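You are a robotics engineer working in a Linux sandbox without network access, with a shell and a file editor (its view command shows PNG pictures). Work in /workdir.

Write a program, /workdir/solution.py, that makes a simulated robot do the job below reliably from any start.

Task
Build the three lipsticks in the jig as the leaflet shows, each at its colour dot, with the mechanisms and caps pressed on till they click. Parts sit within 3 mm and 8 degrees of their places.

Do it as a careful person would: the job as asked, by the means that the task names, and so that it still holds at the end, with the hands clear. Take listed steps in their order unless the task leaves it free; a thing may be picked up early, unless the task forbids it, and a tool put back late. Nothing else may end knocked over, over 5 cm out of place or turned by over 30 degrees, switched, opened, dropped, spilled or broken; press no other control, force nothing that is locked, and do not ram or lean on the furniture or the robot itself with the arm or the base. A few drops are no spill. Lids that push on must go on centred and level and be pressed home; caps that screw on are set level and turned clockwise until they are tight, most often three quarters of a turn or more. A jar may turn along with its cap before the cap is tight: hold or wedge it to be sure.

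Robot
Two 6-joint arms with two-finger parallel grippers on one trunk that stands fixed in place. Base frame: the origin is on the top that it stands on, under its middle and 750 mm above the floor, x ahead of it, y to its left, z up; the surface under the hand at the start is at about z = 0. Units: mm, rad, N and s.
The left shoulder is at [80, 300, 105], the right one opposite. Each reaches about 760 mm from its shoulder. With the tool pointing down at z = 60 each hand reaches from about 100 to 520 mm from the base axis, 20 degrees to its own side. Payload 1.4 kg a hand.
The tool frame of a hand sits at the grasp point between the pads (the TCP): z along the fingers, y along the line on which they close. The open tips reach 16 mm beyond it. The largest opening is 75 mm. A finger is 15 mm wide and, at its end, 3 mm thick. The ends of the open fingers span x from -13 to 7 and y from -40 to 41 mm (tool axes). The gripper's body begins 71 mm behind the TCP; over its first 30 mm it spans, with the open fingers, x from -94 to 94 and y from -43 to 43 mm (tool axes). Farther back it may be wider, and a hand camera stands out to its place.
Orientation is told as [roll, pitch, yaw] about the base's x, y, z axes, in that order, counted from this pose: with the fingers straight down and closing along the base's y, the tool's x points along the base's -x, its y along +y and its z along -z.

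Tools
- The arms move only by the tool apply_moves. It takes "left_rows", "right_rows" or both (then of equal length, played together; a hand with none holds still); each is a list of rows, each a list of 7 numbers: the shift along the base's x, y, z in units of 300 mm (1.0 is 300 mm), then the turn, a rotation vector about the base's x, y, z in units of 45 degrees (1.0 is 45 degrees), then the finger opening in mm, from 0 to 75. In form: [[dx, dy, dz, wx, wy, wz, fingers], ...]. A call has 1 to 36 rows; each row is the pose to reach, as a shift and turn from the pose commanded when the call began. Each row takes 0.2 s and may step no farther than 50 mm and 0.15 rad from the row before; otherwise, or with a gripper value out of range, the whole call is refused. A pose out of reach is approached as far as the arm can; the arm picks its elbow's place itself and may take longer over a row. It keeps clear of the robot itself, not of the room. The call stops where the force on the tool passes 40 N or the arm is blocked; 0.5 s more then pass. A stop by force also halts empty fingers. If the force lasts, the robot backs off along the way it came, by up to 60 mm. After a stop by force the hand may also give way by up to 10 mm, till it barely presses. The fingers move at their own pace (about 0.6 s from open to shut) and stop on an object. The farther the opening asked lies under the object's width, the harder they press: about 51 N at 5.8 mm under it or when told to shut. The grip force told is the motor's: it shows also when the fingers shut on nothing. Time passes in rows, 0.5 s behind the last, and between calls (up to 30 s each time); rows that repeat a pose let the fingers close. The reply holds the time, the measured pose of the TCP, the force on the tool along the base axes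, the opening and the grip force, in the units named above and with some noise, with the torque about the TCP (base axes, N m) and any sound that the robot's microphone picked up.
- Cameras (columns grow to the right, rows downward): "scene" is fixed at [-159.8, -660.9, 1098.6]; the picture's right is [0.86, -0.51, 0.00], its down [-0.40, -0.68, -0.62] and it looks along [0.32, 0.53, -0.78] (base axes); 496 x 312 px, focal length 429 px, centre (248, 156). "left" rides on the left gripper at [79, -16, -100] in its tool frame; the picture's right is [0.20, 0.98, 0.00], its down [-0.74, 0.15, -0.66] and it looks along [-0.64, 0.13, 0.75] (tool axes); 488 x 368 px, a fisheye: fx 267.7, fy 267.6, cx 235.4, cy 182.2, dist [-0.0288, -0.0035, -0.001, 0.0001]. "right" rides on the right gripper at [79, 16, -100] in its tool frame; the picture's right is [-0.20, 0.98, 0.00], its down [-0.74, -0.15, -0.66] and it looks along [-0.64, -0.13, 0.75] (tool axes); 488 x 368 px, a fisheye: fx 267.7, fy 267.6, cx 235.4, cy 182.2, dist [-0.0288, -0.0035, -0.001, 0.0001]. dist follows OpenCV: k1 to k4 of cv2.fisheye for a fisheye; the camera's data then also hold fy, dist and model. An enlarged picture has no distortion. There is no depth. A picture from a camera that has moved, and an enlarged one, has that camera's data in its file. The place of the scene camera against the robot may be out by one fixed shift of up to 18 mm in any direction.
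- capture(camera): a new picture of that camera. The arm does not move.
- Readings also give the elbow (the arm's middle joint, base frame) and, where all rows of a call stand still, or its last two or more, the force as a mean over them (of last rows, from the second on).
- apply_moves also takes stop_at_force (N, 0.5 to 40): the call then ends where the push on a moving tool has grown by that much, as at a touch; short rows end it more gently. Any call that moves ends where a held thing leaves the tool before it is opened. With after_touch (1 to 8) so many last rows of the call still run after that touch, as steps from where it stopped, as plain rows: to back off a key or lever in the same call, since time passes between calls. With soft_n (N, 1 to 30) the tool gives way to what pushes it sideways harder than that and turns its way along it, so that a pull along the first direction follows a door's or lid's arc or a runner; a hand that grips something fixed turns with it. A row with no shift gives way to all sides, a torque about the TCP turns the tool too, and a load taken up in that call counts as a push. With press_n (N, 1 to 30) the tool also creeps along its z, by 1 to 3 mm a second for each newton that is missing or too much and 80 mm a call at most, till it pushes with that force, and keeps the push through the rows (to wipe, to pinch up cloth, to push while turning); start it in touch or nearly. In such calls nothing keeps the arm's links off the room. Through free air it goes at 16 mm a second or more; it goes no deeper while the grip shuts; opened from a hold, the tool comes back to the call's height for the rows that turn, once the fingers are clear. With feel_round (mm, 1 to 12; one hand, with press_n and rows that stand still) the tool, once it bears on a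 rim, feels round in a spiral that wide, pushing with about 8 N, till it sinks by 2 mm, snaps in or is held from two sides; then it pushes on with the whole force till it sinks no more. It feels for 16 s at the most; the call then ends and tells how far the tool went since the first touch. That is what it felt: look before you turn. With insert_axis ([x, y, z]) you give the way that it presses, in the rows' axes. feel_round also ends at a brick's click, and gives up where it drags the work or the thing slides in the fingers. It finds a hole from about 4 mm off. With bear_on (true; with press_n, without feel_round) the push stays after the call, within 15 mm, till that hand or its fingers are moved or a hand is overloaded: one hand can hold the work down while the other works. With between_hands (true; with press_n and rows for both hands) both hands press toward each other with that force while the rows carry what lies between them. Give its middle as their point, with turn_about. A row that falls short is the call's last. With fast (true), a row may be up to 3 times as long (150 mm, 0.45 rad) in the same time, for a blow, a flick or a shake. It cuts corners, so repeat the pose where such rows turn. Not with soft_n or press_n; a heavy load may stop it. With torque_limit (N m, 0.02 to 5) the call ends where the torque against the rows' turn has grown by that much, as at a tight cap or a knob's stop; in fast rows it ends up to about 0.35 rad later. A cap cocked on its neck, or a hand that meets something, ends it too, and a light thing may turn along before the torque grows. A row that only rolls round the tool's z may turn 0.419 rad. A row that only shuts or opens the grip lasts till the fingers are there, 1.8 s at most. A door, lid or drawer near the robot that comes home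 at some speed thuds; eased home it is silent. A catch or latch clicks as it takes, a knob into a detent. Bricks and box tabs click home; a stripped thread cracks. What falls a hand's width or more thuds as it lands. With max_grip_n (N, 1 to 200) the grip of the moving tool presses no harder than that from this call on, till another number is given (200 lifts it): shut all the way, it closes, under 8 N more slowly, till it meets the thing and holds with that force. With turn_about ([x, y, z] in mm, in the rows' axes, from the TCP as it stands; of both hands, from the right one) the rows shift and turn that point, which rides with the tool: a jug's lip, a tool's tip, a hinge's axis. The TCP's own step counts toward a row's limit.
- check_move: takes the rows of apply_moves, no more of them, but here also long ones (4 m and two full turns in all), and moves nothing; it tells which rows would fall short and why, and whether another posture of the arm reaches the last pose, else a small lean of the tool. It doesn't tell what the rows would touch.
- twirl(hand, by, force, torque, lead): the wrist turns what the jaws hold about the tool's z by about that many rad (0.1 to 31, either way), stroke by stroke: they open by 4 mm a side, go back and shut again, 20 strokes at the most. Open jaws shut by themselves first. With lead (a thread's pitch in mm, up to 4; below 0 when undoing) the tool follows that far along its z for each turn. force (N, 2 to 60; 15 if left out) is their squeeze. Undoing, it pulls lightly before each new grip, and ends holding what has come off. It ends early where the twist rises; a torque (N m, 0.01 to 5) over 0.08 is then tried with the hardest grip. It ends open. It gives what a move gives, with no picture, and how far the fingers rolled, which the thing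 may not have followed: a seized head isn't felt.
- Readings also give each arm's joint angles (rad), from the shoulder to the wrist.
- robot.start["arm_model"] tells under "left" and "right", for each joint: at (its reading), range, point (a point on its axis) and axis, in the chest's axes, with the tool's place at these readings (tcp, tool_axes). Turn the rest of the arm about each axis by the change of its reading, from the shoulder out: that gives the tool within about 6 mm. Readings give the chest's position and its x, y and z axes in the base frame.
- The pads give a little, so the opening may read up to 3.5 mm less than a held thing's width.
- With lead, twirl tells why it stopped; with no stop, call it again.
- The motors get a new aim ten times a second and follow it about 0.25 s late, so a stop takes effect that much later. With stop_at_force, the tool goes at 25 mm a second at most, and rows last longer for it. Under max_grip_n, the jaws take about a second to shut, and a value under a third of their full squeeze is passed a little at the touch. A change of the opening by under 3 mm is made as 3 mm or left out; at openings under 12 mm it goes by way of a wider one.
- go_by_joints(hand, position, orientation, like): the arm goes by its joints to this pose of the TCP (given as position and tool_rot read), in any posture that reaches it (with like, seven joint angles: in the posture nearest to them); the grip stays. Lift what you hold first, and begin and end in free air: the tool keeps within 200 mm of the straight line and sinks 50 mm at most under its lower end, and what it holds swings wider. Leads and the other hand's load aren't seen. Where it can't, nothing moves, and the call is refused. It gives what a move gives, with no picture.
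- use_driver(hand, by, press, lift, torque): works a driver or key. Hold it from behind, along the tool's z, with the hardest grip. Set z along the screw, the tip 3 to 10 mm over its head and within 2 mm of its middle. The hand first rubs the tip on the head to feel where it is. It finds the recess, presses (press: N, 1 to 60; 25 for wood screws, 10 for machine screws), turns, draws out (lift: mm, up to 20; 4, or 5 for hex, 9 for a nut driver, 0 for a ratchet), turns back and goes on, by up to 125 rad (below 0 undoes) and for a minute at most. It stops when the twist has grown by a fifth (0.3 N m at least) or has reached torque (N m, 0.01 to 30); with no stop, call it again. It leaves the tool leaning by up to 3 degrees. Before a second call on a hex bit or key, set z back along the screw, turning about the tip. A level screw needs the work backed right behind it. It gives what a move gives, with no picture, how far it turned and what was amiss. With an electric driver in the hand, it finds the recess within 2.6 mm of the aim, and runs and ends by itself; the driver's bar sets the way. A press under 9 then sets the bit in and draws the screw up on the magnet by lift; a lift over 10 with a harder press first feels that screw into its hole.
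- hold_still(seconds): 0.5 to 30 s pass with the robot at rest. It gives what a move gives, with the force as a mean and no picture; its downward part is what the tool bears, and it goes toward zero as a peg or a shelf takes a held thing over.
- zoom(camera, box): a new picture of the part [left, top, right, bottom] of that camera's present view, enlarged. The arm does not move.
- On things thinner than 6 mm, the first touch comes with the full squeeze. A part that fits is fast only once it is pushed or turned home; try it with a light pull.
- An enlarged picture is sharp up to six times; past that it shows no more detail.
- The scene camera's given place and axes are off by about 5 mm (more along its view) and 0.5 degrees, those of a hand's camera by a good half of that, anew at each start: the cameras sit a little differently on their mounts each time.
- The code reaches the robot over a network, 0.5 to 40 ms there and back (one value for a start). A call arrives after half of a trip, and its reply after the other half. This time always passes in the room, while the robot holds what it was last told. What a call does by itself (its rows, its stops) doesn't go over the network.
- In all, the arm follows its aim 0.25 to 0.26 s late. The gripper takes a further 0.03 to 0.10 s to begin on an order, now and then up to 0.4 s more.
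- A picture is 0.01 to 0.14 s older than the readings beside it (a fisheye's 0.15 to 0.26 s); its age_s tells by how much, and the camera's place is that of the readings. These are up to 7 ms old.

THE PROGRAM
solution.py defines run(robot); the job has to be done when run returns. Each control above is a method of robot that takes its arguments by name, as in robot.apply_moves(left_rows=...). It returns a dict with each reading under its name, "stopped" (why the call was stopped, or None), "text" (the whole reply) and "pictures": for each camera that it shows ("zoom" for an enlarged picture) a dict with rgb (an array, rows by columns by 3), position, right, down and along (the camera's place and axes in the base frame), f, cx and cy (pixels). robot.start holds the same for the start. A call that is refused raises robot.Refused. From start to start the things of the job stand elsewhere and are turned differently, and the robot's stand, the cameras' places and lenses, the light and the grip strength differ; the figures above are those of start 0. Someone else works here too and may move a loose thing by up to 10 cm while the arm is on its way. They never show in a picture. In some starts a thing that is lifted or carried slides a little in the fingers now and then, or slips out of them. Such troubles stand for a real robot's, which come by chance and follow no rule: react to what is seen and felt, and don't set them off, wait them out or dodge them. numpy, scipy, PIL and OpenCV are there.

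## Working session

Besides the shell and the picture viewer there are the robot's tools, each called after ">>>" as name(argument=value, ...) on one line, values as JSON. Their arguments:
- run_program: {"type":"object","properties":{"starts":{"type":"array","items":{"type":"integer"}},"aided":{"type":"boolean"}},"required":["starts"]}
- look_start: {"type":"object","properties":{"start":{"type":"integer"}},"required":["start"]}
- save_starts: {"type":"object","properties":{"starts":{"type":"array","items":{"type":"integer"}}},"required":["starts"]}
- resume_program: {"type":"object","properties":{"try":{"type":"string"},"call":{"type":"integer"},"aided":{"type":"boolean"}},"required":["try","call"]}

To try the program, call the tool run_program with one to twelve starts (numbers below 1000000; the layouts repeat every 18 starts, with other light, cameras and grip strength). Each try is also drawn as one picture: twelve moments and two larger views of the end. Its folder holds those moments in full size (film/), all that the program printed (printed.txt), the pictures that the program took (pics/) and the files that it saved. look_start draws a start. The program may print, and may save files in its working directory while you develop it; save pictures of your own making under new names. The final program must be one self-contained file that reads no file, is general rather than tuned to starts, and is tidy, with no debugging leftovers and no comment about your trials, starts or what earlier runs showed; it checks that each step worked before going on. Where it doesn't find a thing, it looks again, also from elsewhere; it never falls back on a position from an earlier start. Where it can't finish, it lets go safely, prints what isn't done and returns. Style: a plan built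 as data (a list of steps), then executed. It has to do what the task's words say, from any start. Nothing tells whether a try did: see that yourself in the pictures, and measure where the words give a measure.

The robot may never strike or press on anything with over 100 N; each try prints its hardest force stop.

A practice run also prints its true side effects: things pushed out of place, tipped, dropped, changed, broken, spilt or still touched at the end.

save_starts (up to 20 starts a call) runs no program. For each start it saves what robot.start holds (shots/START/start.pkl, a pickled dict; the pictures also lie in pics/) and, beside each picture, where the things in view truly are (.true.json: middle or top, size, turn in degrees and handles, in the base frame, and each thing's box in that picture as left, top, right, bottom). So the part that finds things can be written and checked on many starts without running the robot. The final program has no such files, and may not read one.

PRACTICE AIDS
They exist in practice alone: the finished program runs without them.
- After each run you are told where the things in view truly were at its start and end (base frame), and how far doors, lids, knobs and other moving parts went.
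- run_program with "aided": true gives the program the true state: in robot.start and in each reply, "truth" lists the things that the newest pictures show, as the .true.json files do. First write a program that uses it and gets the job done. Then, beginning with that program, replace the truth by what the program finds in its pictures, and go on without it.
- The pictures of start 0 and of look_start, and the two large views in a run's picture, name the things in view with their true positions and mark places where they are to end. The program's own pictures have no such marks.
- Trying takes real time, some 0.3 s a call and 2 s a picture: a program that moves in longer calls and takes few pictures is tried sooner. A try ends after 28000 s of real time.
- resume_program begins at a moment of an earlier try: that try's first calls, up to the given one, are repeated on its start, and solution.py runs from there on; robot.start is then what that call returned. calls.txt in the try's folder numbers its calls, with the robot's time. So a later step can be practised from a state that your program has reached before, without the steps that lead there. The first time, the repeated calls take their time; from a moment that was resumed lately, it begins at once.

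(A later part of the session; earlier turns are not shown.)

```bash
cd /workdir && cat dev/src/35_*.py dev/src/40_*.py dev/src/50_*.py
```

```text
# ---------------------------------------------------------------- finding parts

@dataclass(eq=False)
class Part:
    kind: str
    colour: str
    pose: Pose
    support: float = 1.0

    @property
    def shape(self):
        return SHAPES[self.kind]

    @property
    def body(self):
        return Body(self.shape, self.pose)

    @property
    def middle(self):
        return self.pose.outward(self.shape.middle)

    @property
    def top(self):
        return self.pose.outward(UP * self.shape.height)

    def __str__(self):
        return f'{self.colour} {self.kind}'.strip()


def colour_name(rgb, surroundings):
    hue, saturation, value = cv2.cvtColor(np.float32([[rgb]]), cv2.COLOR_RGB2HSV).ravel()
    if saturation * value < 0.18 * value + 0.03:
        return 'black' if value < 0.52 * surroundings.max() else 'steel'
    if hue > 315 or hue < 16:
        return 'red' if saturation > 0.56 else 'pink'
    bands = [(62, 'gold'), (162, 'green'), (198, 'teal'), (250, 'blue'), (315, 'purple')]
    return next(name for limit, name in bands if hue <= limit)


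def appearance(picture, kind, pose):
    """The colour of a part that is fitted at the pose, or None if the thing there is not of this kind."""
    shape = SHAPES[kind]

    def rings(radii, heights):
        return picture.colour(pose.outward(np.vstack([circle(UP * z, r, 16)[:, :3] for r, z in grid(radii, heights)])))

    around = rings([shape.radius + 9], [0])
    if kind == 'bullet':
        name = colour_name(rings([2], [18, 22, 26, 30]), around)
        return name if name in ('pink', 'red', 'purple') else None
    core, rim = rings([2, 3.5, 5], [shape.height]), rings([shape.rim], [shape.height])
    hollow = core.sum() < 0.52 * rim.sum()
    name = colour_name(rim if kind in ('collar', 'mechanism') else core, around)
    if kind in ('base', 'cap'):
        name = 'red' if name == 'pink' else name
        return name if name in ('red', 'black', 'teal') and hollow == (kind == 'base') else None
    fitting = {'weight': name == 'steel' and not hollow, 'collar': name == 'gold',
               'mechanism': name in ('steel', 'black', 'blue', 'green')}
    return '' if fitting[kind] else None


def in_full_view(picture, shape, pose, others=()):
    ends = np.vstack([circle(UP * z, shape.radius, 12)[:, :3] for z in (0, shape.height)])
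    return picture.shows(pose.outward(ends), others).mean() > 0.85


def guesses_for(picture, shape, stance, count):
    """The likeliest poses in a whole picture for a part whose pose over the origin is stance."""
    tile, offsets = 60.0, span(34, 2.0)
    seen = picture.ground(grid(*np.linspace(10, picture.size - 10, 12).T), stance.outward(shape.middle)[2])
    seen = seen[np.linalg.norm(seen - picture.camera.p, axis=-1) < 480]
    guesses = []
    for x, y in np.unique(np.round(seen[:, :2] / tile), axis=0) * tile:
        pose = stance.shifted([x, y, 0])
        edges = placed(shape.visible_outline(pose.inward(picture.camera.p)), pose)
        scores = picture.scores(edges, pose.p, shifts(offsets, offsets), 2.0).reshape(len(offsets), -1)
        guesses += [(scores[i, j], pose.shifted([offsets[i], offsets[j], 0])) for i, j in peaks(scores, 4, 7)
                    if 0 < min(i, j) and max(i, j) < len(offsets) - 1]
    return sorted(guesses, key=lambda guess: -guess[0])[:count]


def fit_resting(picture, shape, guess, reach=6.0):
    """Fits a part that stands or lies within reach of the guess, and keeps it as level as that."""
    x, y, yaw = grid(span(reach, 0.75), span(reach, 0.75), span(0 if guess.upright else 9, 3) * DEG).T
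    prior = spread([3.0, 3.0, 2.0], np.array([1, 1, 0.1 if guess.upright else 6]) * DEG)
    fit = picture.fit([Body(shape, guess)], prior, changes=np.c_[x, y, np.zeros((len(x), 3)), yaw], step=1.0)
    return fit._replace(pose=guess.nudged(guess.change_to(fit.pose) * [1, 1, 1, 0, 0, 1]))


def recognise(picture, kind, guess):
    """The part of this kind that rests near the guess, if there is one. Its support is
    the lower the farther away it was seen."""
    if not in_full_view(picture, SHAPES[kind], guess):
        return None
    fit = fit_resting(picture, SHAPES[kind], guess)
    colour = appearance(picture, kind, fit.pose) if fit.support > 0.5 else None
    remoteness = max(0.0, np.linalg.norm(fit.pose.p - picture.camera.p) - 240) / 700
    return None if colour is None else Part(kind, colour, fit.pose, fit.support - remoteness)


def standing_parts(picture):
    """The upright parts that a picture may show."""
    found = [recognise(picture, kind, guess) for kind, shape in SHAPES.items()
             for score, guess in guesses_for(picture, shape, Pose(UP * (kind != 'bullet') * TRAY_FLOOR), 10)
             if score > 0.06]
    return [part for part in found if part]


def lying_parts(picture, kind):
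    """The parts of this kind that a picture may show on their side."""
    shape = SHAPES[kind]
    guesses = [guess for heading in np.arange(36) * 10 * DEG
               for guess in guesses_for(picture, shape, shape.lying(heading).shifted(UP * TRAY_FLOOR / 2), 3)]
    found = [recognise(picture, kind, guess) for _, guess in sorted(guesses, key=lambda guess: -guess[0])[:24]]
    return [part for part in found if part]


def distinct(parts, place, apart):
    """The parts, best first, without those whose place is too near to that of a better one."""
    kept = []
    for part in sorted(parts, key=lambda part: -part.support):
        if all(np.linalg.norm(place(part) - place(other)) > apart for other in kept):
            kept.append(part)
    return kept
# ---------------------------------------------------------------- arms

def camera_pose(data):
    axes = np.c_[data['right'], data['down'], data['along']]
    return Pose(data['position'], turn(rotation_vector(axes)))


def ball(centre, radius):
    """Points that mark out a ball, to be framed in a picture."""
    return centre + radius * unit(grid([-1, 0, 1], [-1, 0, 1], [-1, 0, 1]))


class Misreading:
    """How the tool's true pose follows from the joint readings. Each joint has an offset and sags
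    under the hand's weight; at the start pose the position and the sag read as zeroed."""
    USUAL = np.array([[0] * 6, [0, 0.18, 0.23, 0.15, 0.35, 0], [0] * 6]) * DEG
    SCATTER = np.array([[0.4, 0.5, 0.5, 2.2, 1.4, 2.2], [0, 0.06, 0.08, 0.2, 0.3, 0],
                        [1.5 / DEG] * 3 + [0.2] * 3]) * DEG

    def __init__(self, chain, deviations=0.0):
        self.chain = chain
        self.offsets, self.sag, slack = self.USUAL + self.SCATTER * deviations
        play = self.play(chain.home)
        spin = turn(slack[3:] - (play - self.offsets) @ chain.axes)
        self.anchor = Pose(chain.tool.p + slack[:3] - spin @ chain.links(chain.home + play)[0].p, spin)

    def play(self, q):
        tool, points, axes = self.chain.links(q)
        weight = (tool @ Pose([-30, 0, -110])).p[..., None, :]
        return self.offsets - self.sag * (np.cross(weight - points, UP) * axes).sum(-1) / 100

    def pose_at(self, q):
        return self.anchor @ self.chain.links(q + self.play(q))[0]

    def joints_for(self, poses):
        """The joint readings at which the tool has these poses, and their margin to any limit."""
        q, solved = self.chain.solve(self.anchor.inverse() @ poses)
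        q = q - self.play(q)
        return q, np.where(solved, self.chain.margin(q), -1.0)


class Arm:
    """One arm. Its poses are the true ones, as far as its misreading is known."""
    CRUISE, INNER, OUTER = 138.0, 180.0, 330.0
    WIDE = 75.0

    def __init__(self, robot, side):
        self.robot, self.side, self.inward = robot, side, -1 if side == 'left' else 1
        self.chain = Chain(robot.start['arm_model'][side], robot.start['chest position'])
        self.reply, self.lens = robot.start, robot.start['pictures'][side]
        self.nominal = self.mount = self.told.inverse() @ camera_pose(self.lens)
        self.model, self.opening, self.load = Misreading(self.chain), self.WIDE, None

    def reading(self, name):
        return np.array(self.reply[f'{self.side}_{name}'], float)

    @property
    def told(self):
        spin = Rotation.from_euler('xyz', self.reading('tool_rot')).as_matrix()
        return Pose(self.reading('position'), spin @ attitude(0.0, 0.0))

    @property
    def pose(self):
        return self.model.pose_at(self.chain.solve(self.told)[0])

    def margin(self, poses):
        return self.model.joints_for(poses)[1]

    def told_for(self, poses):
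        return self.chain.links(self.model.joints_for(poses)[0])[0]

    def rows(self, changes):
        rows = [[*change[:3] / 300, *change[3:] / (45 * DEG), self.opening] for change in changes]
        return {f'{self.side}_rows': np.array(rows).tolist()}

    def call(self, control, **arguments):
        try:
            return getattr(self.robot, control)(**arguments)
        except self.robot.Refused as refusal:
            raise Setback(f'the robot refused a call: {refusal}') from refusal

    @property
    def empty(self):
        """Whether the fingers have shut on nothing."""
        return self.reading('width') < 3

    def send(self, changes, **options):
        self.reply = self.call('apply_moves', **self.rows(changes), **options)
        if self.load and self.empty:
            raise Setback(f'the {self.load} is not between the fingers')
        return self.reply

    def follow(self, poses, **options):
        """Moves through the poses and rests at the last."""
        wanted, done = self.told_for(poses), 0
        while done < len(wanted.p):
            ahead = np.vstack([np.zeros(6), self.told.change_to(wanted[done:done + 18])])
            rows = []
            for a, b in zip(ahead, ahead[1:]):
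                count = int(max(np.linalg.norm((b - a)[:3]) / 45, np.linalg.norm((b - a)[3:]) / 0.14)) + 1
                rows += list(np.linspace(a, b, count + 1)[1:])
            if self.send(rows + rows[-1:], **options)['stopped']:
                raise Setback(f"the {self.side} arm was stopped: {self.reply['stopped']}")
            done += 18

    def glide(self, goal, step=30.0, **options):
        """Moves straight to the goal."""
        self.follow(straight(self.pose, goal, step), **options)

    def ease(self, goal, gain, **options):
        """Moves to the goal's height, and makes up for a share of all other error. Each move scatters
        a little, and a full correction would only add to that."""
        here = self.pose
        change = here.change_to(goal)
        self.glide(here.nudged(change * [gain, gain, 1, gain, gain, gain]), **options)

    def settle(self, goal, tolerance, **options):
        """Glides to the goal, and again until the soft joints have come near enough."""
        for gain in (1.0, 0.7, 0.7, 0.7):
            self.ease(goal, gain, **options)
            miss = self.pose.change_to(goal)
            if np.linalg.norm(miss[:3]) < tolerance and np.linalg.norm(miss[3:]) < tolerance * DEG:
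                return
        if np.linalg.norm(miss[:3]) > tolerance + 4:
            raise Setback(f'the {self.side} arm stays {np.linalg.norm(miss[:3]):.0f} mm short of its goal')

    def bear_down(self, start, distance, force, for_click=False):
        """Lowers the tool from about the start pose by the distance, or till it presses with the
        force or a click is heard. The soft joints store the push like a spring, so it is then taken
        back. Returns how far the tool got and whether there was a click."""
        def aim_between(first, last, error=np.zeros(6)):
            depths = np.linspace(first, last, int(abs(last - first) / 3) + 2)
            poses = self.told_for(start.nudged(np.outer(depths, [0, 0, -1, 0, 0, 0])))
            changes = poses[0].change_to(poses[1:]) + error
            return self.send([*changes, changes[-1]])

        aside = self.pose.change_to(start) * [1, 1, 0, 0, 0, 0]
        asked = gone = start.p[2] - self.pose.p[2]
        resting, clicked, stopped = self.reading('wrist_force')[2], False, None
        while (not (clicked or stopped) and (for_click or gone < distance - 0.6) and asked - gone < 2.8 * force + 5
               and self.reading('wrist_force')[2] - resting < force):
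            step = np.clip(max(distance - gone, 0.6 * (asked - gone)), 2.0, 9.0)
            reply = aim_between(asked, asked + step, aside * (not for_click))
            asked, gone, aside = asked + step, start.p[2] - self.pose.p[2], 0 * aside
            clicked, stopped = 'snap' in reply['text'] or 'click' in reply['text'], reply['stopped']
        if asked - gone > 4 and not stopped:
            aim_between(asked, gone + 2.5)
        return gone, clicked

    def station(self, bearing, radius, height, tilt):
        """A pose that faces straight away from the arm's foot."""
        return Pose(np.r_[self.chain.foot + radius * np.array([np.cos(bearing), np.sin(bearing)]), height],
                    attitude(bearing, tilt))

    def raised(self, pose):
        """The pose lifted to where the hand and its load clear everything on the table, away from
        the arm's foot and leaning outward as little as the wrist then needs."""
        if pose.p[2] > self.CRUISE - 6:
            return pose
        radius, bearing = self.chain.polar(pose.p)
        outward = np.array([np.cos(bearing), np.sin(bearing), 0])
        shift = UP * (self.CRUISE - pose.p[2]) + outward * max(0.0, self.INNER - radius)
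        leans = np.outer(np.arange(0, 41, 4) * DEG, np.cross(outward, UP))
        options = pose.nudged(np.c_[np.tile(shift, (len(leans), 1)), leans])
        return options[np.argmax(np.minimum(self.margin(options), 0.04))]

    def climb(self, pose):
        """Poses from the pose straight up out of the parts, and on to the raised pose."""
        clear = pose.shifted(UP * max(0.0, 88 - pose.p[2]))
        return joined(straight(pose, clear), straight(clear, self.raised(pose)))

    def arc(self, start, goal):
        """Poses from start to goal that swing round the arm's foot, drawn in so as to pass the leaflet."""
        def in_polar(pose, limit):
            radius, bearing = self.chain.polar(pose.p)
            spin = Rotation.from_matrix(turn(-UP * bearing) @ pose.R @ attitude(0.0, 0.0))
            return np.array([min(radius, limit), bearing, pose.p[2], *spin.as_euler('zyx')])

        limit = self.OUTER if np.linalg.norm(goal.p - start.p) > 40 else np.inf
        knots = [in_polar(start, np.inf), in_polar(start, limit), in_polar(goal, limit), in_polar(goal, np.inf)]
        way = [knots[0]]
        for a, b in zip(knots, knots[1:]):
            change = abs(b - a)
            length = np.linalg.norm(change[:3] * [1, max(a[0], b[0]), 1])
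            count = int(np.ceil(max(length / 35, (change[1] + np.linalg.norm(change[3:])) / 0.13)))
            way += list(np.linspace(a, b, count + 1)[1:])
        radius, bearing, height, *angles = np.transpose(way)
        spin = Rotation.from_euler('zyx', np.transpose(angles)).as_matrix()
        return Pose(np.c_[self.chain.foot + (radius * [np.cos(bearing), np.sin(bearing)]).T, height],
                    turn(np.outer(bearing, UP)) @ spin @ attitude(0.0, 0.0))

    def rise(self):
        if self.pose.p[2] < self.CRUISE - 6:
            self.follow(self.climb(self.pose))

    def swing_over(self, goal):
        """Rises and swings to over the goal, or to the goal itself if that is high enough."""
        self.rise()
        self.follow(self.arc(self.pose, self.raised(goal)))

    def travel(self, goal):
        """Rises, swings over and comes down on the goal."""
        self.swing_over(goal)
        self.settle(goal, 4.0)

    def can_reach(self, goal, spare):
        """Whether the robot finds the way to the goal clear of its own body, with so much to spare."""
        self.rise()
        ends = joined(goal.shifted(UP * 45), goal)
        nearer = ends.shifted(np.r_[spare * unit(self.chain.foot - goal.p[:2]), 0])
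        way = joined(self.arc(self.pose, self.raised(goal))[::-2][::-1], ends[0], nearer)
        text = self.call('check_move', **self.rows(self.told.change_to(self.told_for(way))))['text']
        short = re.search(r'fall short: row [\d, ]*?(\d+) \(', text)
        return 'body' not in text and 'other arm' not in text and not (short and int(short[1]) > len(way.p) - 3)

    def set_fingers(self, opening):
        self.opening = opening
        self.send(np.zeros((3, 6)))
        return float(self.reading('width'))

    def look(self, points):
        """An enlarged picture that holds the points. It carries the tool's pose and the joint readings."""
        local = (self.pose @ self.mount).inward(points)
        angle = np.arctan2(np.hypot(*local[:, :2].T), local[:, 2])[:, None]
        pixels = [self.lens['cx'], self.lens['cy']] + self.lens['f'] * angle * unit(local[:, :2])
        size = np.array(self.lens['rgb'].shape[1::-1])
        low = np.clip(pixels.min(0), 0, size - 30)
        high = np.clip(pixels.max(0), low + 30, size)
        data = self.call('zoom', camera=self.side, box=[*map(float, low), *map(float, high)])['pictures']['zoom']
        q = self.chain.solve(camera_pose(data) @ self.nominal.inverse())[0]
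        tool = self.model.pose_at(q)
        picture = Picture(data, tool @ self.mount, [Body(Fingers(float(self.reading('width'))), tool)])
        picture.tool, picture.joints = tool, q
        return picture


# ---------------------------------------------------------------- the room

def hand_points(opening):
    """Points on the outside of the fingers, the gripper's body and the camera, in the tool's frame."""
    z, across, out, side = grid([17, 12, 6, -2, -11, -25, -45], np.linspace(0, 1, 5), [0, 1], [-1, 1]).T
    thick = np.interp(z, [-45, -11, 17], [21, 7.5, 3])
    fingers = np.c_[5.5 + across * (0.9 * z - 27), side * (opening / 2 + out * thick), z]
    return np.vstack([fingers, grid([-94, -44, 8], [-50, 0, 50], [-71, -130]), ball([86, 0, -108], 36)])


class Room:
    """What is known of the table: the jig, the parts that lie about and the three stacks in the jig."""
    WALL_GAP, WORK_REACH = 560.0, 410.0

    def __init__(self, arms):
        self.arms, self.jig, self.leaflet = arms, None, None
        self.loose, self.trays, self.stacks, self.holes = [], [], [[], [], []], {}

    def built(self, jig):
        """The parts of the stacks, which are kept in the jig's frame, for a jig at this pose."""
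        return [Part(part.kind, part.colour, jig @ part.pose) for stack in self.stacks for part in stack]

    def seat(self, hole, height):
        return self.jig @ Pose(JIG.HOLES[hole] + UP * height)

    def parts(self):
        return self.loose + self.built(self.jig)

    def carrier(self):
        return next((arm for arm in self.arms if arm.load), None)

    def update(self, picture, fallen=()):
        """Brings the list of loose parts in line with a picture. Parts of the fallen kinds and colours
        are sought on their sides too."""
        known, seen = self.parts(), standing_parts(picture)
        seen += [part for kind, colour in fallen for part in lying_parts(picture, kind) if part.colour == colour]
        for part in [part for part in self.loose if np.linalg.norm(part.pose.p - picture.camera.p) < 300]:
            others = [other.body for other in known if other is not part]
            twins = [twin for twin in seen if str(twin) == str(part) and np.linalg.norm(twin.pose.p - part.pose.p) < 20]
            if twins:
                part.pose = max(twins, key=lambda twin: twin.support).pose
            elif (in_full_view(picture, part.shape, part.pose, others)
                  and fit_resting(picture, part.shape, part.pose, 7.0).support < 0.33):
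                self.loose.remove(part)
        rivals = distinct(seen + self.parts(), lambda part: picture.ground(picture.project(part.top), 30.0), 11.0)
        seen = [part for part in rivals if part in seen and self.is_free(part.middle)]
        self.loose = distinct(seen + self.loose, lambda part: part.middle[:2], 16.0)

    def is_free(self, place):
        """Whether a loose part of this job can stand at the place."""
        x, y, _ = self.jig.inward(place)
        on_jig = abs(x + 4) < 36 and abs(y) < 116
        return abs(y) < self.WORK_REACH and not on_jig and self.leaflet_gap(place) > -30 * (not self.leaflet)

    def leaflet_gap(self, points):
        """Distance from the leaflet, or from anywhere that it may be as long as it has not been seen."""
        x, y, _ = np.moveaxis((self.leaflet or self.jig @ LEAFLET.USUAL).inward(points), -1, 0)
        ahead, aside = (0, 0) if self.leaflet else (35, 110)
        return np.maximum(-x - ahead, abs(y) - aside - LEAFLET.CORNERS[1, 1])

    def furniture_gap(self, points):
        """Distance of the points from the leaflet, the wall and the trunk."""
        return np.min([self.leaflet_gap(points), self.WALL_GAP - self.jig.inward(points)[..., 1],
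                       np.linalg.norm(points[..., :2] + 0.2 * points[..., 2:] * [1, 0], axis=-1) - 40], 0)

    def elbow_room(self, arm, points):
        """Distance of a hand's points from the furniture and, roughly, from the arms' feet."""
        return np.min([self.furniture_gap(points)] + [
            np.linalg.norm(points[..., :2] - each.chain.foot, axis=-1) - (42 if each is arm else 90)
            for each in self.arms], 0)

    def clutter_gap(self, points, but_at=(0, 0)):
        """Distance of the points from the parts, each taken as a column that stands on the table,
        but for those at the given place."""
        gap = np.full(points.shape[:-1], 99.0)
        for part in self.parts():
            if np.linalg.norm(part.pose.p[:2] - but_at[:2]) > 3:
                radius = part.shape.radius if part.pose.upright else part.shape.reach
                top = part.middle[2] + part.shape.depth(-part.pose.axis[2])
                beside = np.linalg.norm(points[..., :2] - part.middle[:2], axis=-1) - radius
                gap = np.minimum(gap, np.maximum(beside, points[..., 2] - top))
        return gap

    def viewpoint(self, arm, target, swing=0.0, tilt=10 * DEG, distance=270.0):
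        """A safe pose near the wanted kind that shows the target clear of the fingers, and its cost."""
        swings, tilts, distances = grid(span(90, 15) * DEG, np.arange(0, 51, 10) * DEG, np.arange(220, 521, 30)).T
        R = attitude(arm.chain.polar(target)[1] + swings, tilts)
        ray = unit(np.array([-0.3, -arm.mount.p[1] / 300, 1.0]))
        poses = Pose(target - (R @ (arm.mount.p + distances[:, None] * ray)[..., None])[..., 0], R)
        cost = (((swings - swing) / (50 * DEG)) ** 2 + ((tilts - tilt) / (20 * DEG)) ** 2
                + ((distances - distance) / 60) ** 2)
        points = (poses[:, None] @ Pose(hand_points(arm.WIDE))).p
        radius, bearing = arm.chain.polar(poses.p)
        safe = ((arm.margin(poses) > 0.05) & (poses.p[:, 2] > arm.CRUISE - 5) & (radius > 150)
                & (abs(bearing) < 85 * DEG) & (self.elbow_room(arm, points).min(-1) > 30))
        cost = np.where(safe, cost, np.inf)
        return poses[np.argmin(cost)], cost.min()

    def allows(self, arm, goal, spare=0.0):
        """Whether the arm can go to the goal, and leave it again, without touching furniture or itself."""
        over = arm.raised(goal)
        way = joined(arm.climb(goal), arm.arc(over, arm.station(arm.chain.polar(goal.p)[1], 250, over.p[2], 0.0)))
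        if self.leaflet_gap((way[:, None] @ Pose(hand_points(42.0))).p).min() < 8:
            return False
        self.make_way_for(arm)
        return arm.can_reach(goal, spare)

    def park(self, arm):
        """Draws an arm back to its own side and raises its hand."""
        for bearing in -arm.inward * np.array([25, 10, 0]) * DEG:
            rest = arm.station(bearing, 200, 420, 70 * DEG)
            if self.jig and self.furniture_gap(rest.outward(hand_points(arm.WIDE))).min() > 10:
                break
        if np.linalg.norm(arm.pose.p - rest.p) > 40:
            arm.swing_over(rest)

    def make_way_for(self, arm):
        self.park(self.arms[arm is self.arms[0]])
```

```bash
cd /workdir && cat dev/src/55_*.py dev/src/60_*.py dev/src/70_*.py
```

```text
# ---------------------------------------------------------------- calibration

class Calibration:
    """Finds each camera's place on its hand from the fingers, and the errors of the joints and
    the place of the jig from sightings of the jig."""

    def __init__(self, room):
        self.room, self.fingers, self.solutions, self.dots = room, {}, {}, []
        self.sightings = {arm: [] for arm in room.arms}

    def measure_mount(self, arm):
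        picture = arm.look(arm.pose.outward(grid([-30, 8], [-58, 58], [-25, 22])))
        fingers = Body(picture.screens.pop().shape, Pose(np.zeros(3)))
        picture.camera = arm.nominal
        changes = shifts(span(9, 0.6), span(7, 0.6), span(9, 0.6))
        fit = picture.fit([fingers], spread(4.0, 0.4 * DEG), changes=changes, step=0.6)
        if fit.support < 0.4:
            raise Setback(f'the {arm.side} camera does not show its fingers clearly')
        self.fingers[arm] = fit.pose, np.linalg.cholesky(fit.covariance + spread(0.3, 0.1 * DEG))
        arm.mount = fit.pose.inverse() @ arm.nominal

    def learn(self, arm, picture, fit):
        """Adds a sighting, and fits the arm's errors and the jig's place to all that the arm has seen."""
        to_camera = np.kron(np.eye(2), picture.camera.R.T)
        covariance = to_camera @ (fit.covariance + spread(0.5, 0.15 * DEG)) @ to_camera.T
        seen = picture.camera.inverse() @ fit.pose
        self.sightings[arm].append((picture.joints, seen.p, seen.R, np.linalg.inv(np.linalg.cholesky(covariance))))
        joints, places, turns, whiten = map(np.array, zip(*self.sightings[arm]))
        fingers, looseness = self.fingers[arm]

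        def unpack(x):
            jig = Pose([fit.pose.p[0] + 50 * x[0], fit.pose.p[1] + 50 * x[1], JIG.TOP], turn(UP * x[2]))
            mount = fingers.nudged(looseness @ x[21:]).inverse() @ arm.nominal
            return jig, Misreading(arm.chain, x[3:21].reshape(3, 6)), mount

        def misfit(x):
            jig, model, mount = unpack(x)
            miss = ((model.pose_at(joints) @ mount).inverse() @ jig).change_to(Pose(places, turns))
            miss = (whiten @ miss[..., None]).ravel()
            return np.r_[x, miss / (1 + (miss / 3) ** 2) ** 0.25]

        self.solutions[arm] = least_squares(misfit, self.solutions.get(arm, np.zeros(27)), ftol=1e-3).x
        self.room.jig, arm.model, arm.mount = unpack(self.solutions[arm])

    def sight(self, arm, points):
        """Looks for the jig in a picture of the points, and learns from it if it shows."""
        picture = arm.look(points)
        fit = find_jig(picture)
        if fit.support < 0.55 or fit.count < 150:
            return False
        self.learn(arm, picture, fit)
        self.read_dots(picture, fit.pose)
        return True

    def read_dots(self, picture, jig):
        """Names the holes by their dots: the reddest one, the one most unlike it and the third."""
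        dots = [jig.outward(circle(dot, 3.5, 16)[:, :3]) for dot in JIG.DOTS]
        if picture.shows(np.vstack(dots)).all():
            self.dots.append([picture.colour(dot) for dot in dots])
            red, green, blue = np.median(self.dots, 0).T
            self.room.holes = dict(zip(('teal', 'black', 'red'), np.argsort(2 * red - green - blue)))

    def discover(self):
        for bearing, arm in product(np.array([35, 0, 65]) * DEG, self.room.arms):
            self.room.make_way_for(arm)
            arm.swing_over(arm.station(bearing * arm.inward, 210, 190, 15 * DEG))
            if arm not in self.fingers:
                self.measure_mount(arm)
            if self.sight(arm, arm.pose.outward(grid([-140, 60], [-200, 200], [200]))):
                return
        raise Setback('the jig is nowhere to be seen')

    def perform(self, arm):
        """Sights the jig from several sides."""
        self.room.make_way_for(arm)
        for swing, tilt, distance in [(0, 20, 330), (-50, 10, 270), (0, 0, 250), (50, 10, 270), (0, 40, 300)]:
            pose, cost = self.room.viewpoint(arm, self.room.jig.p, swing * DEG, tilt * DEG, distance)
            if cost < np.inf:
                arm.swing_over(pose)
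                if arm not in self.fingers:
                    self.measure_mount(arm)
                self.sight(arm, self.room.jig.outward(JIG.CORNERS * 1.25))


# ---------------------------------------------------------------- searching

def find_leaflet(room):
    """Measures where the leaflet stands, so that the hands can work close to it."""
    usual = room.jig @ LEAFLET.USUAL
    arm = min(room.arms, key=lambda arm: arm.chain.polar(usual.p)[0])
    bearing = arm.chain.polar(usual.p)[1]
    room.make_way_for(arm)
    arm.swing_over(arm.station(bearing, 230, 230, 50 * DEG))
    picture = arm.look(usual.outward(LEAFLET.CORNERS * [1, 1.5, 1.1]))
    x, y, yaw = grid(span(44, 4), span(40, 4), span(12, 2) * DEG).T
    prior = spread([20, 20, 3], np.array([0.5, 3, 4]) * DEG)
    fit = max((picture.fit([Body(LEAFLET, usual.shifted([0, aside, 0]))], prior,
                           changes=np.c_[x, y, np.zeros((len(x), 3)), yaw], step=8.0) for aside in (-80, 0, 80)),
              key=lambda fit: fit.support)
    room.leaflet = fit.pose if fit.support > 0.4 else None


def look_at(room, spot, swing=0.0):
    """A picture of the table round a spot, from the arm that has the best view, if either has one."""
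    (pose, cost), arm = min(((room.viewpoint(arm, spot, swing), arm) for arm in room.arms),
                            key=lambda option: option[0][1])
    if cost == np.inf:
        return None
    room.make_way_for(arm)
    arm.swing_over(pose)
    return arm.look(spot + grid([-85, 85], [-90, 90], [-20, 30]))


def survey(room, missing, near=None):
    """Looks over the table, and again from other sides, until nothing is missing. Given a place, it
    looks outward from there for parts that may have fallen over, and stops at once when it has them."""
    for swing, shift in [(0, 0), (45, 55), (-45, -55)]:
        spots = [np.array([x + shift / 2, room.jig.p[1] + y + shift, 20.0])
                 for k, y in enumerate(span(340, 170)) for x in [110, 270, 430][::(-1) ** k]]
        if near is not None:
            spots = [np.r_[near[:2], 20.0]] + sorted(spots, key=lambda spot: np.linalg.norm(spot - near))
        for spot in spots:
            if near is not None and not missing():
                return
            picture = look_at(room, spot, swing * DEG)
            if picture:
                room.update(picture, () if near is None else missing())
        if not missing():
            return
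# ---------------------------------------------------------------- handling

# How each kind of part is gripped and put in: its width at the fingers and the length that they
# leave bare at its foot; then, over the jig's top, the height of the ledge that would stop the
# fingers and those of the part's foot when it enters, is let go and rests.
Fitting = namedtuple('Fitting', 'width bare ledge entry release rest clicks')
FITTINGS = {
    'base': Fitting(24.0, 14.5, 0.0, 0.0, -12.0, -12.0, False),
    'weight': Fitting(18.0, 4.5, 18.0, 18.0, 13.0, -9.0, False),
    'mechanism': Fitting(16.8, 33.0, 0.0, 18.0, 4.0, 4.0, True),
    'bullet': Fitting(11.6, 21.0, 58.0, 58.0, 38.0, 25.0, False),
    'collar': Fitting(24.0, 2.5, 0.0, 63.0, 20.0, 20.0, False),
    'cap': Fitting(24.0, 13.0, 0.0, 63.0, 29.0, 29.0, True),
}
PLAY = 18.0


def hold_for(kind, tilts):
    """The tool's poses in a part's frame when it grips the part at these tilts. Fingers that come
    square to the part reach a little past its axis."""
    R = attitude(0.0, tilts)
    height = FITTINGS[kind].bare + 5.6 * np.sin(np.abs(tilts)) + np.cos(tilts)
    past = np.interp(np.abs(tilts), [50 * DEG, 90 * DEG], [0.0, 3.5])
    return Pose(np.multiply.outer(height, UP) - R @ Fingers.PINCH + past[:, None] * R[..., 2], R)


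def placements(room, arm, kind, holds, pose):
    """A part at the pose, turned about its own axis in all ways, and for each hold and turn what
    it costs the arm to be there. The cost is infinite where it cannot be."""
    stances = pose @ Pose(np.zeros((36, 3)), turn(np.outer(np.arange(36) * 10 * DEG, UP)))
    tools = stances[None] @ holds[:, None]
    across = tools.R[..., 1]
    swing = wrap(np.arctan2(-across[..., 0], across[..., 1]) - arm.chain.polar(pose.p)[1])
    costs = np.full(swing.shape, np.inf)
    fair = ((abs(swing) < 110 * DEG) & (abs(across[..., 2]) < 0.12) & (tools.axis[..., 2] < -0.45)
            & (arm.chain.polar(tools.p)[0] < 660))
    if fair.any():
        tools, shape = tools[fair], SHAPES[kind]
        points = (tools[:, None] @ Pose(hand_points(FITTINGS[kind].width + PLAY))).p
        sight = pose.p + ((tools @ arm.mount).p - pose.p)[:, None] * np.linspace(0.1, 0.9, 25)[:, None]
        margin = np.minimum(arm.margin(tools), arm.margin(tools.shifted(UP * 50)))
        clutter, furniture = room.clutter_gap(points, pose.p).min(-1), room.furniture_gap(points).min(-1)
        floor = min(pose.outward(shape.middle)[2] - shape.depth(pose.axis[2]), TRAY_FLOOR)
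        grounded = ((points[..., 2] < floor) | JIG.contains(room.jig.inward(points) + UP * 4)).any(-1)
        cost = ((swing[fair] / (60 * DEG)) ** 2 + 3 * np.clip(1 - margin / 0.25, 0, 1) ** 2
                + 8 * np.clip(1 - clutter / 14, 0, 1) ** 2 + 5 * np.clip(1 - furniture / 35, 0, 1) ** 2
                + 3 * np.clip(1 - room.elbow_room(arm, points).min(-1) / 35, 0, 2.5) ** 2
                + 4 * np.clip(1 - room.clutter_gap(sight, pose.p).min(-1) / 14, 0, 1.5) ** 2
                + (arm.chain.polar(tools.p)[0] / 450) ** 4)
        costs[fair] = np.where((margin > 0.03) & (clutter > 2) & (furniture > 6) & ~grounded, cost, np.inf)
    return stances, costs


@dataclass(eq=False)
class Grasp:
    """A way to take a part: its pose, turned as suits the arm, and the tool's pose in its frame."""
    arm: Arm
    part: Part
    stance: Pose
    hold: Pose
    cost: float

    @property
    def tool(self):
        return self.stance @ self.hold


def grasps(room, part):
    """The ways for either arm to take a part."""
    tilts, options = (span(40, 5) if part.pose.upright else np.array([45, 50, 55, 90, -90])) * DEG, []
    holds = hold_for(part.kind, tilts)
    for arm in room.arms:
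        stances, costs = placements(room, arm, part.kind, holds, part.pose)
        for hold, tilt, some in zip(holds, tilts, costs):
            options += [Grasp(arm, part, stances[k], hold, cost + ((tilt - 8 * DEG) / (20 * DEG)) ** 2)
                        for k, cost in enumerate(some) if cost < np.inf]
    return options


def leading_to(room, options, goal):
    """Those of the grasps with which the part can then be brought to the goal, the best first."""
    total = {}
    for arm in room.arms:
        own = [grasp for grasp in options if grasp.arm is arm]
        holds = {id(grasp.hold): grasp.hold for grasp in own}
        if own:
            later = dict(zip(holds, placements(room, arm, own[0].part.kind, joined(*holds.values()), goal)[1].min(1)))
            total.update({grasp: grasp.cost + later[id(grasp.hold)] for grasp in own})
    return sorted((grasp for grasp in total if total[grasp] < np.inf), key=total.get)


def best_grasp(room, options, goal, spare):
    """The best grasp for the goal that the robot allows. Those that it does not are struck off."""
    for grasp in leading_to(room, options, goal):
        if room.allows(grasp.arm, grasp.tool, spare):
            return grasp
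        options.remove(grasp)
    return None


def free_spots(room, kind, near, lying=False):
    """Poses for a part on the bare table between the robot and the jig, the nearest first."""
    places = grid([135, 165, 195, 225], room.jig.p[1] + span(360, 30), [0])
    x, y, _ = room.jig.inward(places).T
    free = (room.clutter_gap(places) > 35) & ((x < -70) | (abs(y) > 150))
    for centre, radius in [(place, 70) for place in room.trays] + [(arm.chain.foot, 170) for arm in room.arms]:
        free &= np.linalg.norm(places[:, :2] - centre[:2], axis=1) > radius
    stances = [Pose(np.zeros(3))] + [SHAPES[kind].lying(heading) for heading in np.arange(8 * lying) * 45 * DEG]
    return [stance.shifted(place) for place in sorted(places[free], key=lambda place: np.linalg.norm(place - near))
            for stance in stances]


def close_up(arm, *bodies):
    """A picture that the bodies just fill."""
    return arm.look(np.vstack([pose.outward(circle(UP * z, shape.radius + 5, 8)[:, :3])
                               for shape, pose in bodies for z in (-4, shape.height + 3)]))


def measure_load(arm, *also):
    """Measures how the load sits in the fingers, where it may have slid or swung. Returns the picture,
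    which also holds the other bodies, and the load as a body in it."""
    own, shape = arm.load.pose, arm.load.shape
    own = own.nudged(np.r_[0, -own.p[1], 0, np.cross(own.axis, unit(own.axis * [1, 0, 1]))])
    picture = close_up(arm, Body(shape, arm.pose @ own), *also)
    pose, pinch, across = picture.tool @ own, picture.tool.outward(Fingers.PINCH), picture.tool.R[:, 1]
    axes = np.c_[np.cross(across, pose.axis), across, pose.axis]
    prior = spread([2.0, 1.0, 2.0], np.array([0.5, 3.0, 0.1]) * DEG, axes)
    fit = picture.fit([Body(shape, pose)], prior, step=0.9)
    for reach, good in [(1.0, 1.0), (2.5, 0.45)]:
        if fit.support < good:
            ahead, along, pitch = grid(span(4 * reach, 0.8), span(8 * reach, 0.8), span(12 * reach, 1.5) * DEG).T
            spins = np.outer(pitch, across)
            changes = np.c_[np.c_[ahead, 0 * ahead, along] @ axes.T + np.cross(spins, pose.p - pinch), spins]
            moved = picture.fit([Body(shape, pose)], prior * reach ** 2, changes=changes, step=0.9)
            fit = moved if moved.support > fit.support + 0.05 * reach else fit
    if fit.support < 0.35:
        raise Setback(f'the {arm.load} does not show in the fingers as it should')
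    arm.load.pose = picture.tool.inverse() @ fit.pose
    return picture, Body(shape, fit.pose)


def pick(room, grasp):
    """Takes a loose part."""
    arm, wanted, fitting = grasp.arm, grasp.part, FITTINGS[grasp.part.kind]
    arm.opening = fitting.width + PLAY
    arm.travel(grasp.tool.shifted(UP * max(0.0, 68 - grasp.stance.p[2] - fitting.bare * wanted.pose.upright)))
    room.update(arm.look(wanted.middle + grid([-50, 50], [-65, 65], [-20, 25])))
    part = next((part for part in room.loose
                 if str(part) == str(wanted) and np.linalg.norm(part.pose.p - wanted.pose.p) < 14), None)
    if part is None:
        raise Setback(f'the {wanted} is not where it was seen')
    stance = Pose(part.pose.p, grasp.stance.R)
    if room.clutter_gap((stance @ grasp.hold).outward(hand_points(arm.opening)), stance.p).min() < 0:
        raise Setback(f'there is no longer room for the hand round the {part}')
    room.loose.remove(part)
    grip(grasp, stance)


def grip(grasp, stance):
    """Comes down on a part that is at about this pose, by pictures, and lifts it. It is then the
    arm's load, with its pose in the tool's frame."""
    arm, part, fitting = grasp.arm, grasp.part, FITTINGS[grasp.part.kind]
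    clear = part.shape.height + 5 - fitting.bare if stance.upright else part.shape.radius + 10
    for lift, tolerance, reach in [(clear, 3.0, 9.0), (0.0, 1.3, 4.0)]:
        arm.settle((stance @ grasp.hold).shifted(UP * lift), tolerance, step=10.0, stop_at_force=15)
        picture = close_up(arm, Body(part.shape, stance))
        fit = fit_resting(picture, part.shape, stance, reach)
        if fit.support < 0.45:
            raise Setback(f'the {part} is not under the fingers')
        stance = fit.pose
    arm.load = Part(part.kind, part.colour, picture.tool.inverse() @ stance)
    if abs(arm.set_fingers(0.0) + 1.5 - fitting.width) > 2.5:
        let_go(arm)
        raise Setback(f'the fingers did not close on the {part}')
    arm.glide(arm.pose.shifted(UP * 15))
    measure_load(arm)


def bring(room, arm, goal, height):
    """Carries the load to a height over the goal. Returns the goal, turned as suits the arm."""
    hold = arm.load.pose.inverse()
    stances, (costs,) = placements(room, arm, arm.load.kind, hold[None], goal)
    for k in np.argsort(costs):
        if costs[k] < np.inf and room.allows(arm, stances[k] @ hold):
            arm.travel(stances[k].shifted(UP * height) @ hold)
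            return stances[k]
    raise Setback(f'the {arm.load} sits in the fingers so that it cannot be put in its place')


def let_go(arm):
    """Opens the fingers and lifts them straight off the load."""
    kind, arm.load = arm.load.kind, None
    arm.set_fingers(FITTINGS[kind].width + PLAY)
    arm.glide(arm.pose.shifted(UP * 45), step=12.0)


def put_down(room, arm, spot):
    """Sets the load down on the table."""
    part = arm.load
    start = bring(room, arm, spot, 30.0).shifted(UP * 10)
    with suppress(Setback):
        measure_load(arm)
    arm.settle(start @ part.pose.inverse(), 2.0)
    arm.bear_down(start @ part.pose.inverse(), 20.0, 3.0)
    room.loose.append(Part(part.kind, part.colour, spot.shifted(((arm.pose @ part.pose).p - spot.p) * [1, 1, 0])))
    let_go(arm)


def set_aside(room, arm):
    """Sets the load down on the nearest free spot where the arm can, upright if possible."""
    kind, hold = arm.load.kind, arm.load.pose.inverse()[None]
    for spot in sorted(free_spots(room, kind, arm.pose.p, lying=True), key=lambda spot: not spot.upright):
        if placements(room, arm, kind, hold, spot)[1].min() < 8:
            return put_down(room, arm, spot)
    raise DeadEnd(f'there is no free spot for the {arm.load}')


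# ---------------------------------------------------------------- putting parts in

def sight_jig(room, arm, hole, height, others=()):
    """The jig's pose as it shows to an arm that is over one of its holes."""
    picture = arm.look(room.jig.outward(JIG.HOLES[hole] + grid([-40, 32], [-85, 85], [0, height])))
    fit = picture.fit([Body(JIG, room.jig)] + [part.body for part in room.built(room.jig)], spread(5.0, 0.7 * DEG),
                      others, shifts(span(12, 1.5), span(12, 1.5), span(6, 2)), step=2.5)
    if fit.support < 0.35:
        raise Setback('the jig does not show as it should')
    return fit.pose


def stack_bodies(room, hole, jig):
    return [Body(part.shape, jig @ part.pose) for part in room.stacks[hole]]


def fit_stack(room, picture, hole, jig, others):
    """The jig's pose as it follows from one stack, or from its empty hole."""
    bodies = stack_bodies(room, hole, jig) or [Body(JIG, jig)]
    fit = picture.fit(bodies, spread(1.5, 0.1 * DEG), [*others, Body(JIG, jig)],
                      shifts(span(4, 0.5), span(4, 0.5)), step=0.8)
    if fit.support < 0.35:
        raise Setback('the seat does not show as it should')
    return fit.pose @ bodies[0].pose.inverse() @ jig


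def line_up(room, arm, hole):
    """Brings the load to just over its seat, by pictures that show both. It only ever goes down,
    since the joints jump aside when they reverse. Returns the jig's pose, and where the load's foot
    is from the middle of the hole's mouth, in the jig's axes."""
    fitting, mouth = FITTINGS[arm.load.kind], JIG.HOLES[hole]
    spin = room.jig.R.T @ bring(room, arm, room.seat(hole, fitting.release), fitting.entry - fitting.release + 27).R
    jig = sight_jig(room, arm, hole, fitting.entry, [measure_load(arm)[1]])

    def hover(gap, gain):
        arm.ease(jig @ Pose(mouth + UP * (fitting.entry + gap), spin) @ arm.load.pose.inverse(), gain)

    for _ in range(4):
        hover(17, 1.0)
        gap = 17
        for _ in range(8):
            hover(min(gap - 2.5, max(gap - 6, 3.5)), 0.6)
            picture, held = measure_load(arm, Body(SHAPES['collar'], jig @ Pose(mouth + UP * (fitting.entry - 15))))
            jig = fit_stack(room, picture, hole, jig, [held])
            foot = jig.inward(held.pose.p) - mouth
            gap = foot[2] - fitting.entry
            if gap < 5.5:
                break
        if gap < 5.5 and np.hypot(*foot[:2]) < 1.7:
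            return jig, foot
        hover(22, 0.0)
    raise Setback(f'the {arm.load} does not come into line with its seat')


def insert(room, arm, hole):
    """Lines the load up and pushes it home. Returns the jig's pose."""
    part, fitting = arm.load, FITTINGS[arm.load.kind]
    jig, foot = line_up(room, arm, hole)
    start = arm.pose.shifted(jig.R @ (foot * [-0.6, -0.6, 0]))
    bare = part.pose.inward([Fingers.TIP, Fingers.FLARE[0]])[:, 2].min()
    distance = foot[2] - max(fitting.release, fitting.ledge - bare + 0.5)
    home = arm.bear_down(start, distance - 3 * fitting.clicks, 8.0)[0] > distance - (6.0 if fitting.clicks else 1.6)
    if home and fitting.clicks:
        home = arm.bear_down(start, distance, 30.0, for_click=True)[1]
    if not home:
        arm.glide(start.shifted(UP * 6), step=8.0)
        raise Setback(f'the {part} does not go home')
    return jig


def find_on_stack(room, arm, hole, jig, part):
    """Where a part, given in its place in the jig's frame, shows on top of its stack, and how far that
    is above its place. None if it does not show there."""
    expected = Body(part.shape, jig @ part.pose)
    picture = close_up(arm, Body(part.shape, expected.pose.shifted(UP * 6)),
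                       Body(SHAPES['base'], jig @ Pose(JIG.HOLES[hole] - UP * 8)))
    jig = fit_stack(room, picture, hole, jig, [expected])
    fit = picture.fit([Body(part.shape, jig @ part.pose)], spread([0.5, 0.5, 3.0], 0.5 * DEG),
                      [Body(JIG, jig), *stack_bodies(room, hole, jig)],
                      shifts(span(1, 0.5), span(1, 0.5), np.arange(-3, 14, 0.5)), step=0.8)
    return (fit.pose.p, jig.inward(fit.pose.p)[2] - part.pose.p[2]) if fit.support > 0.42 else None
```

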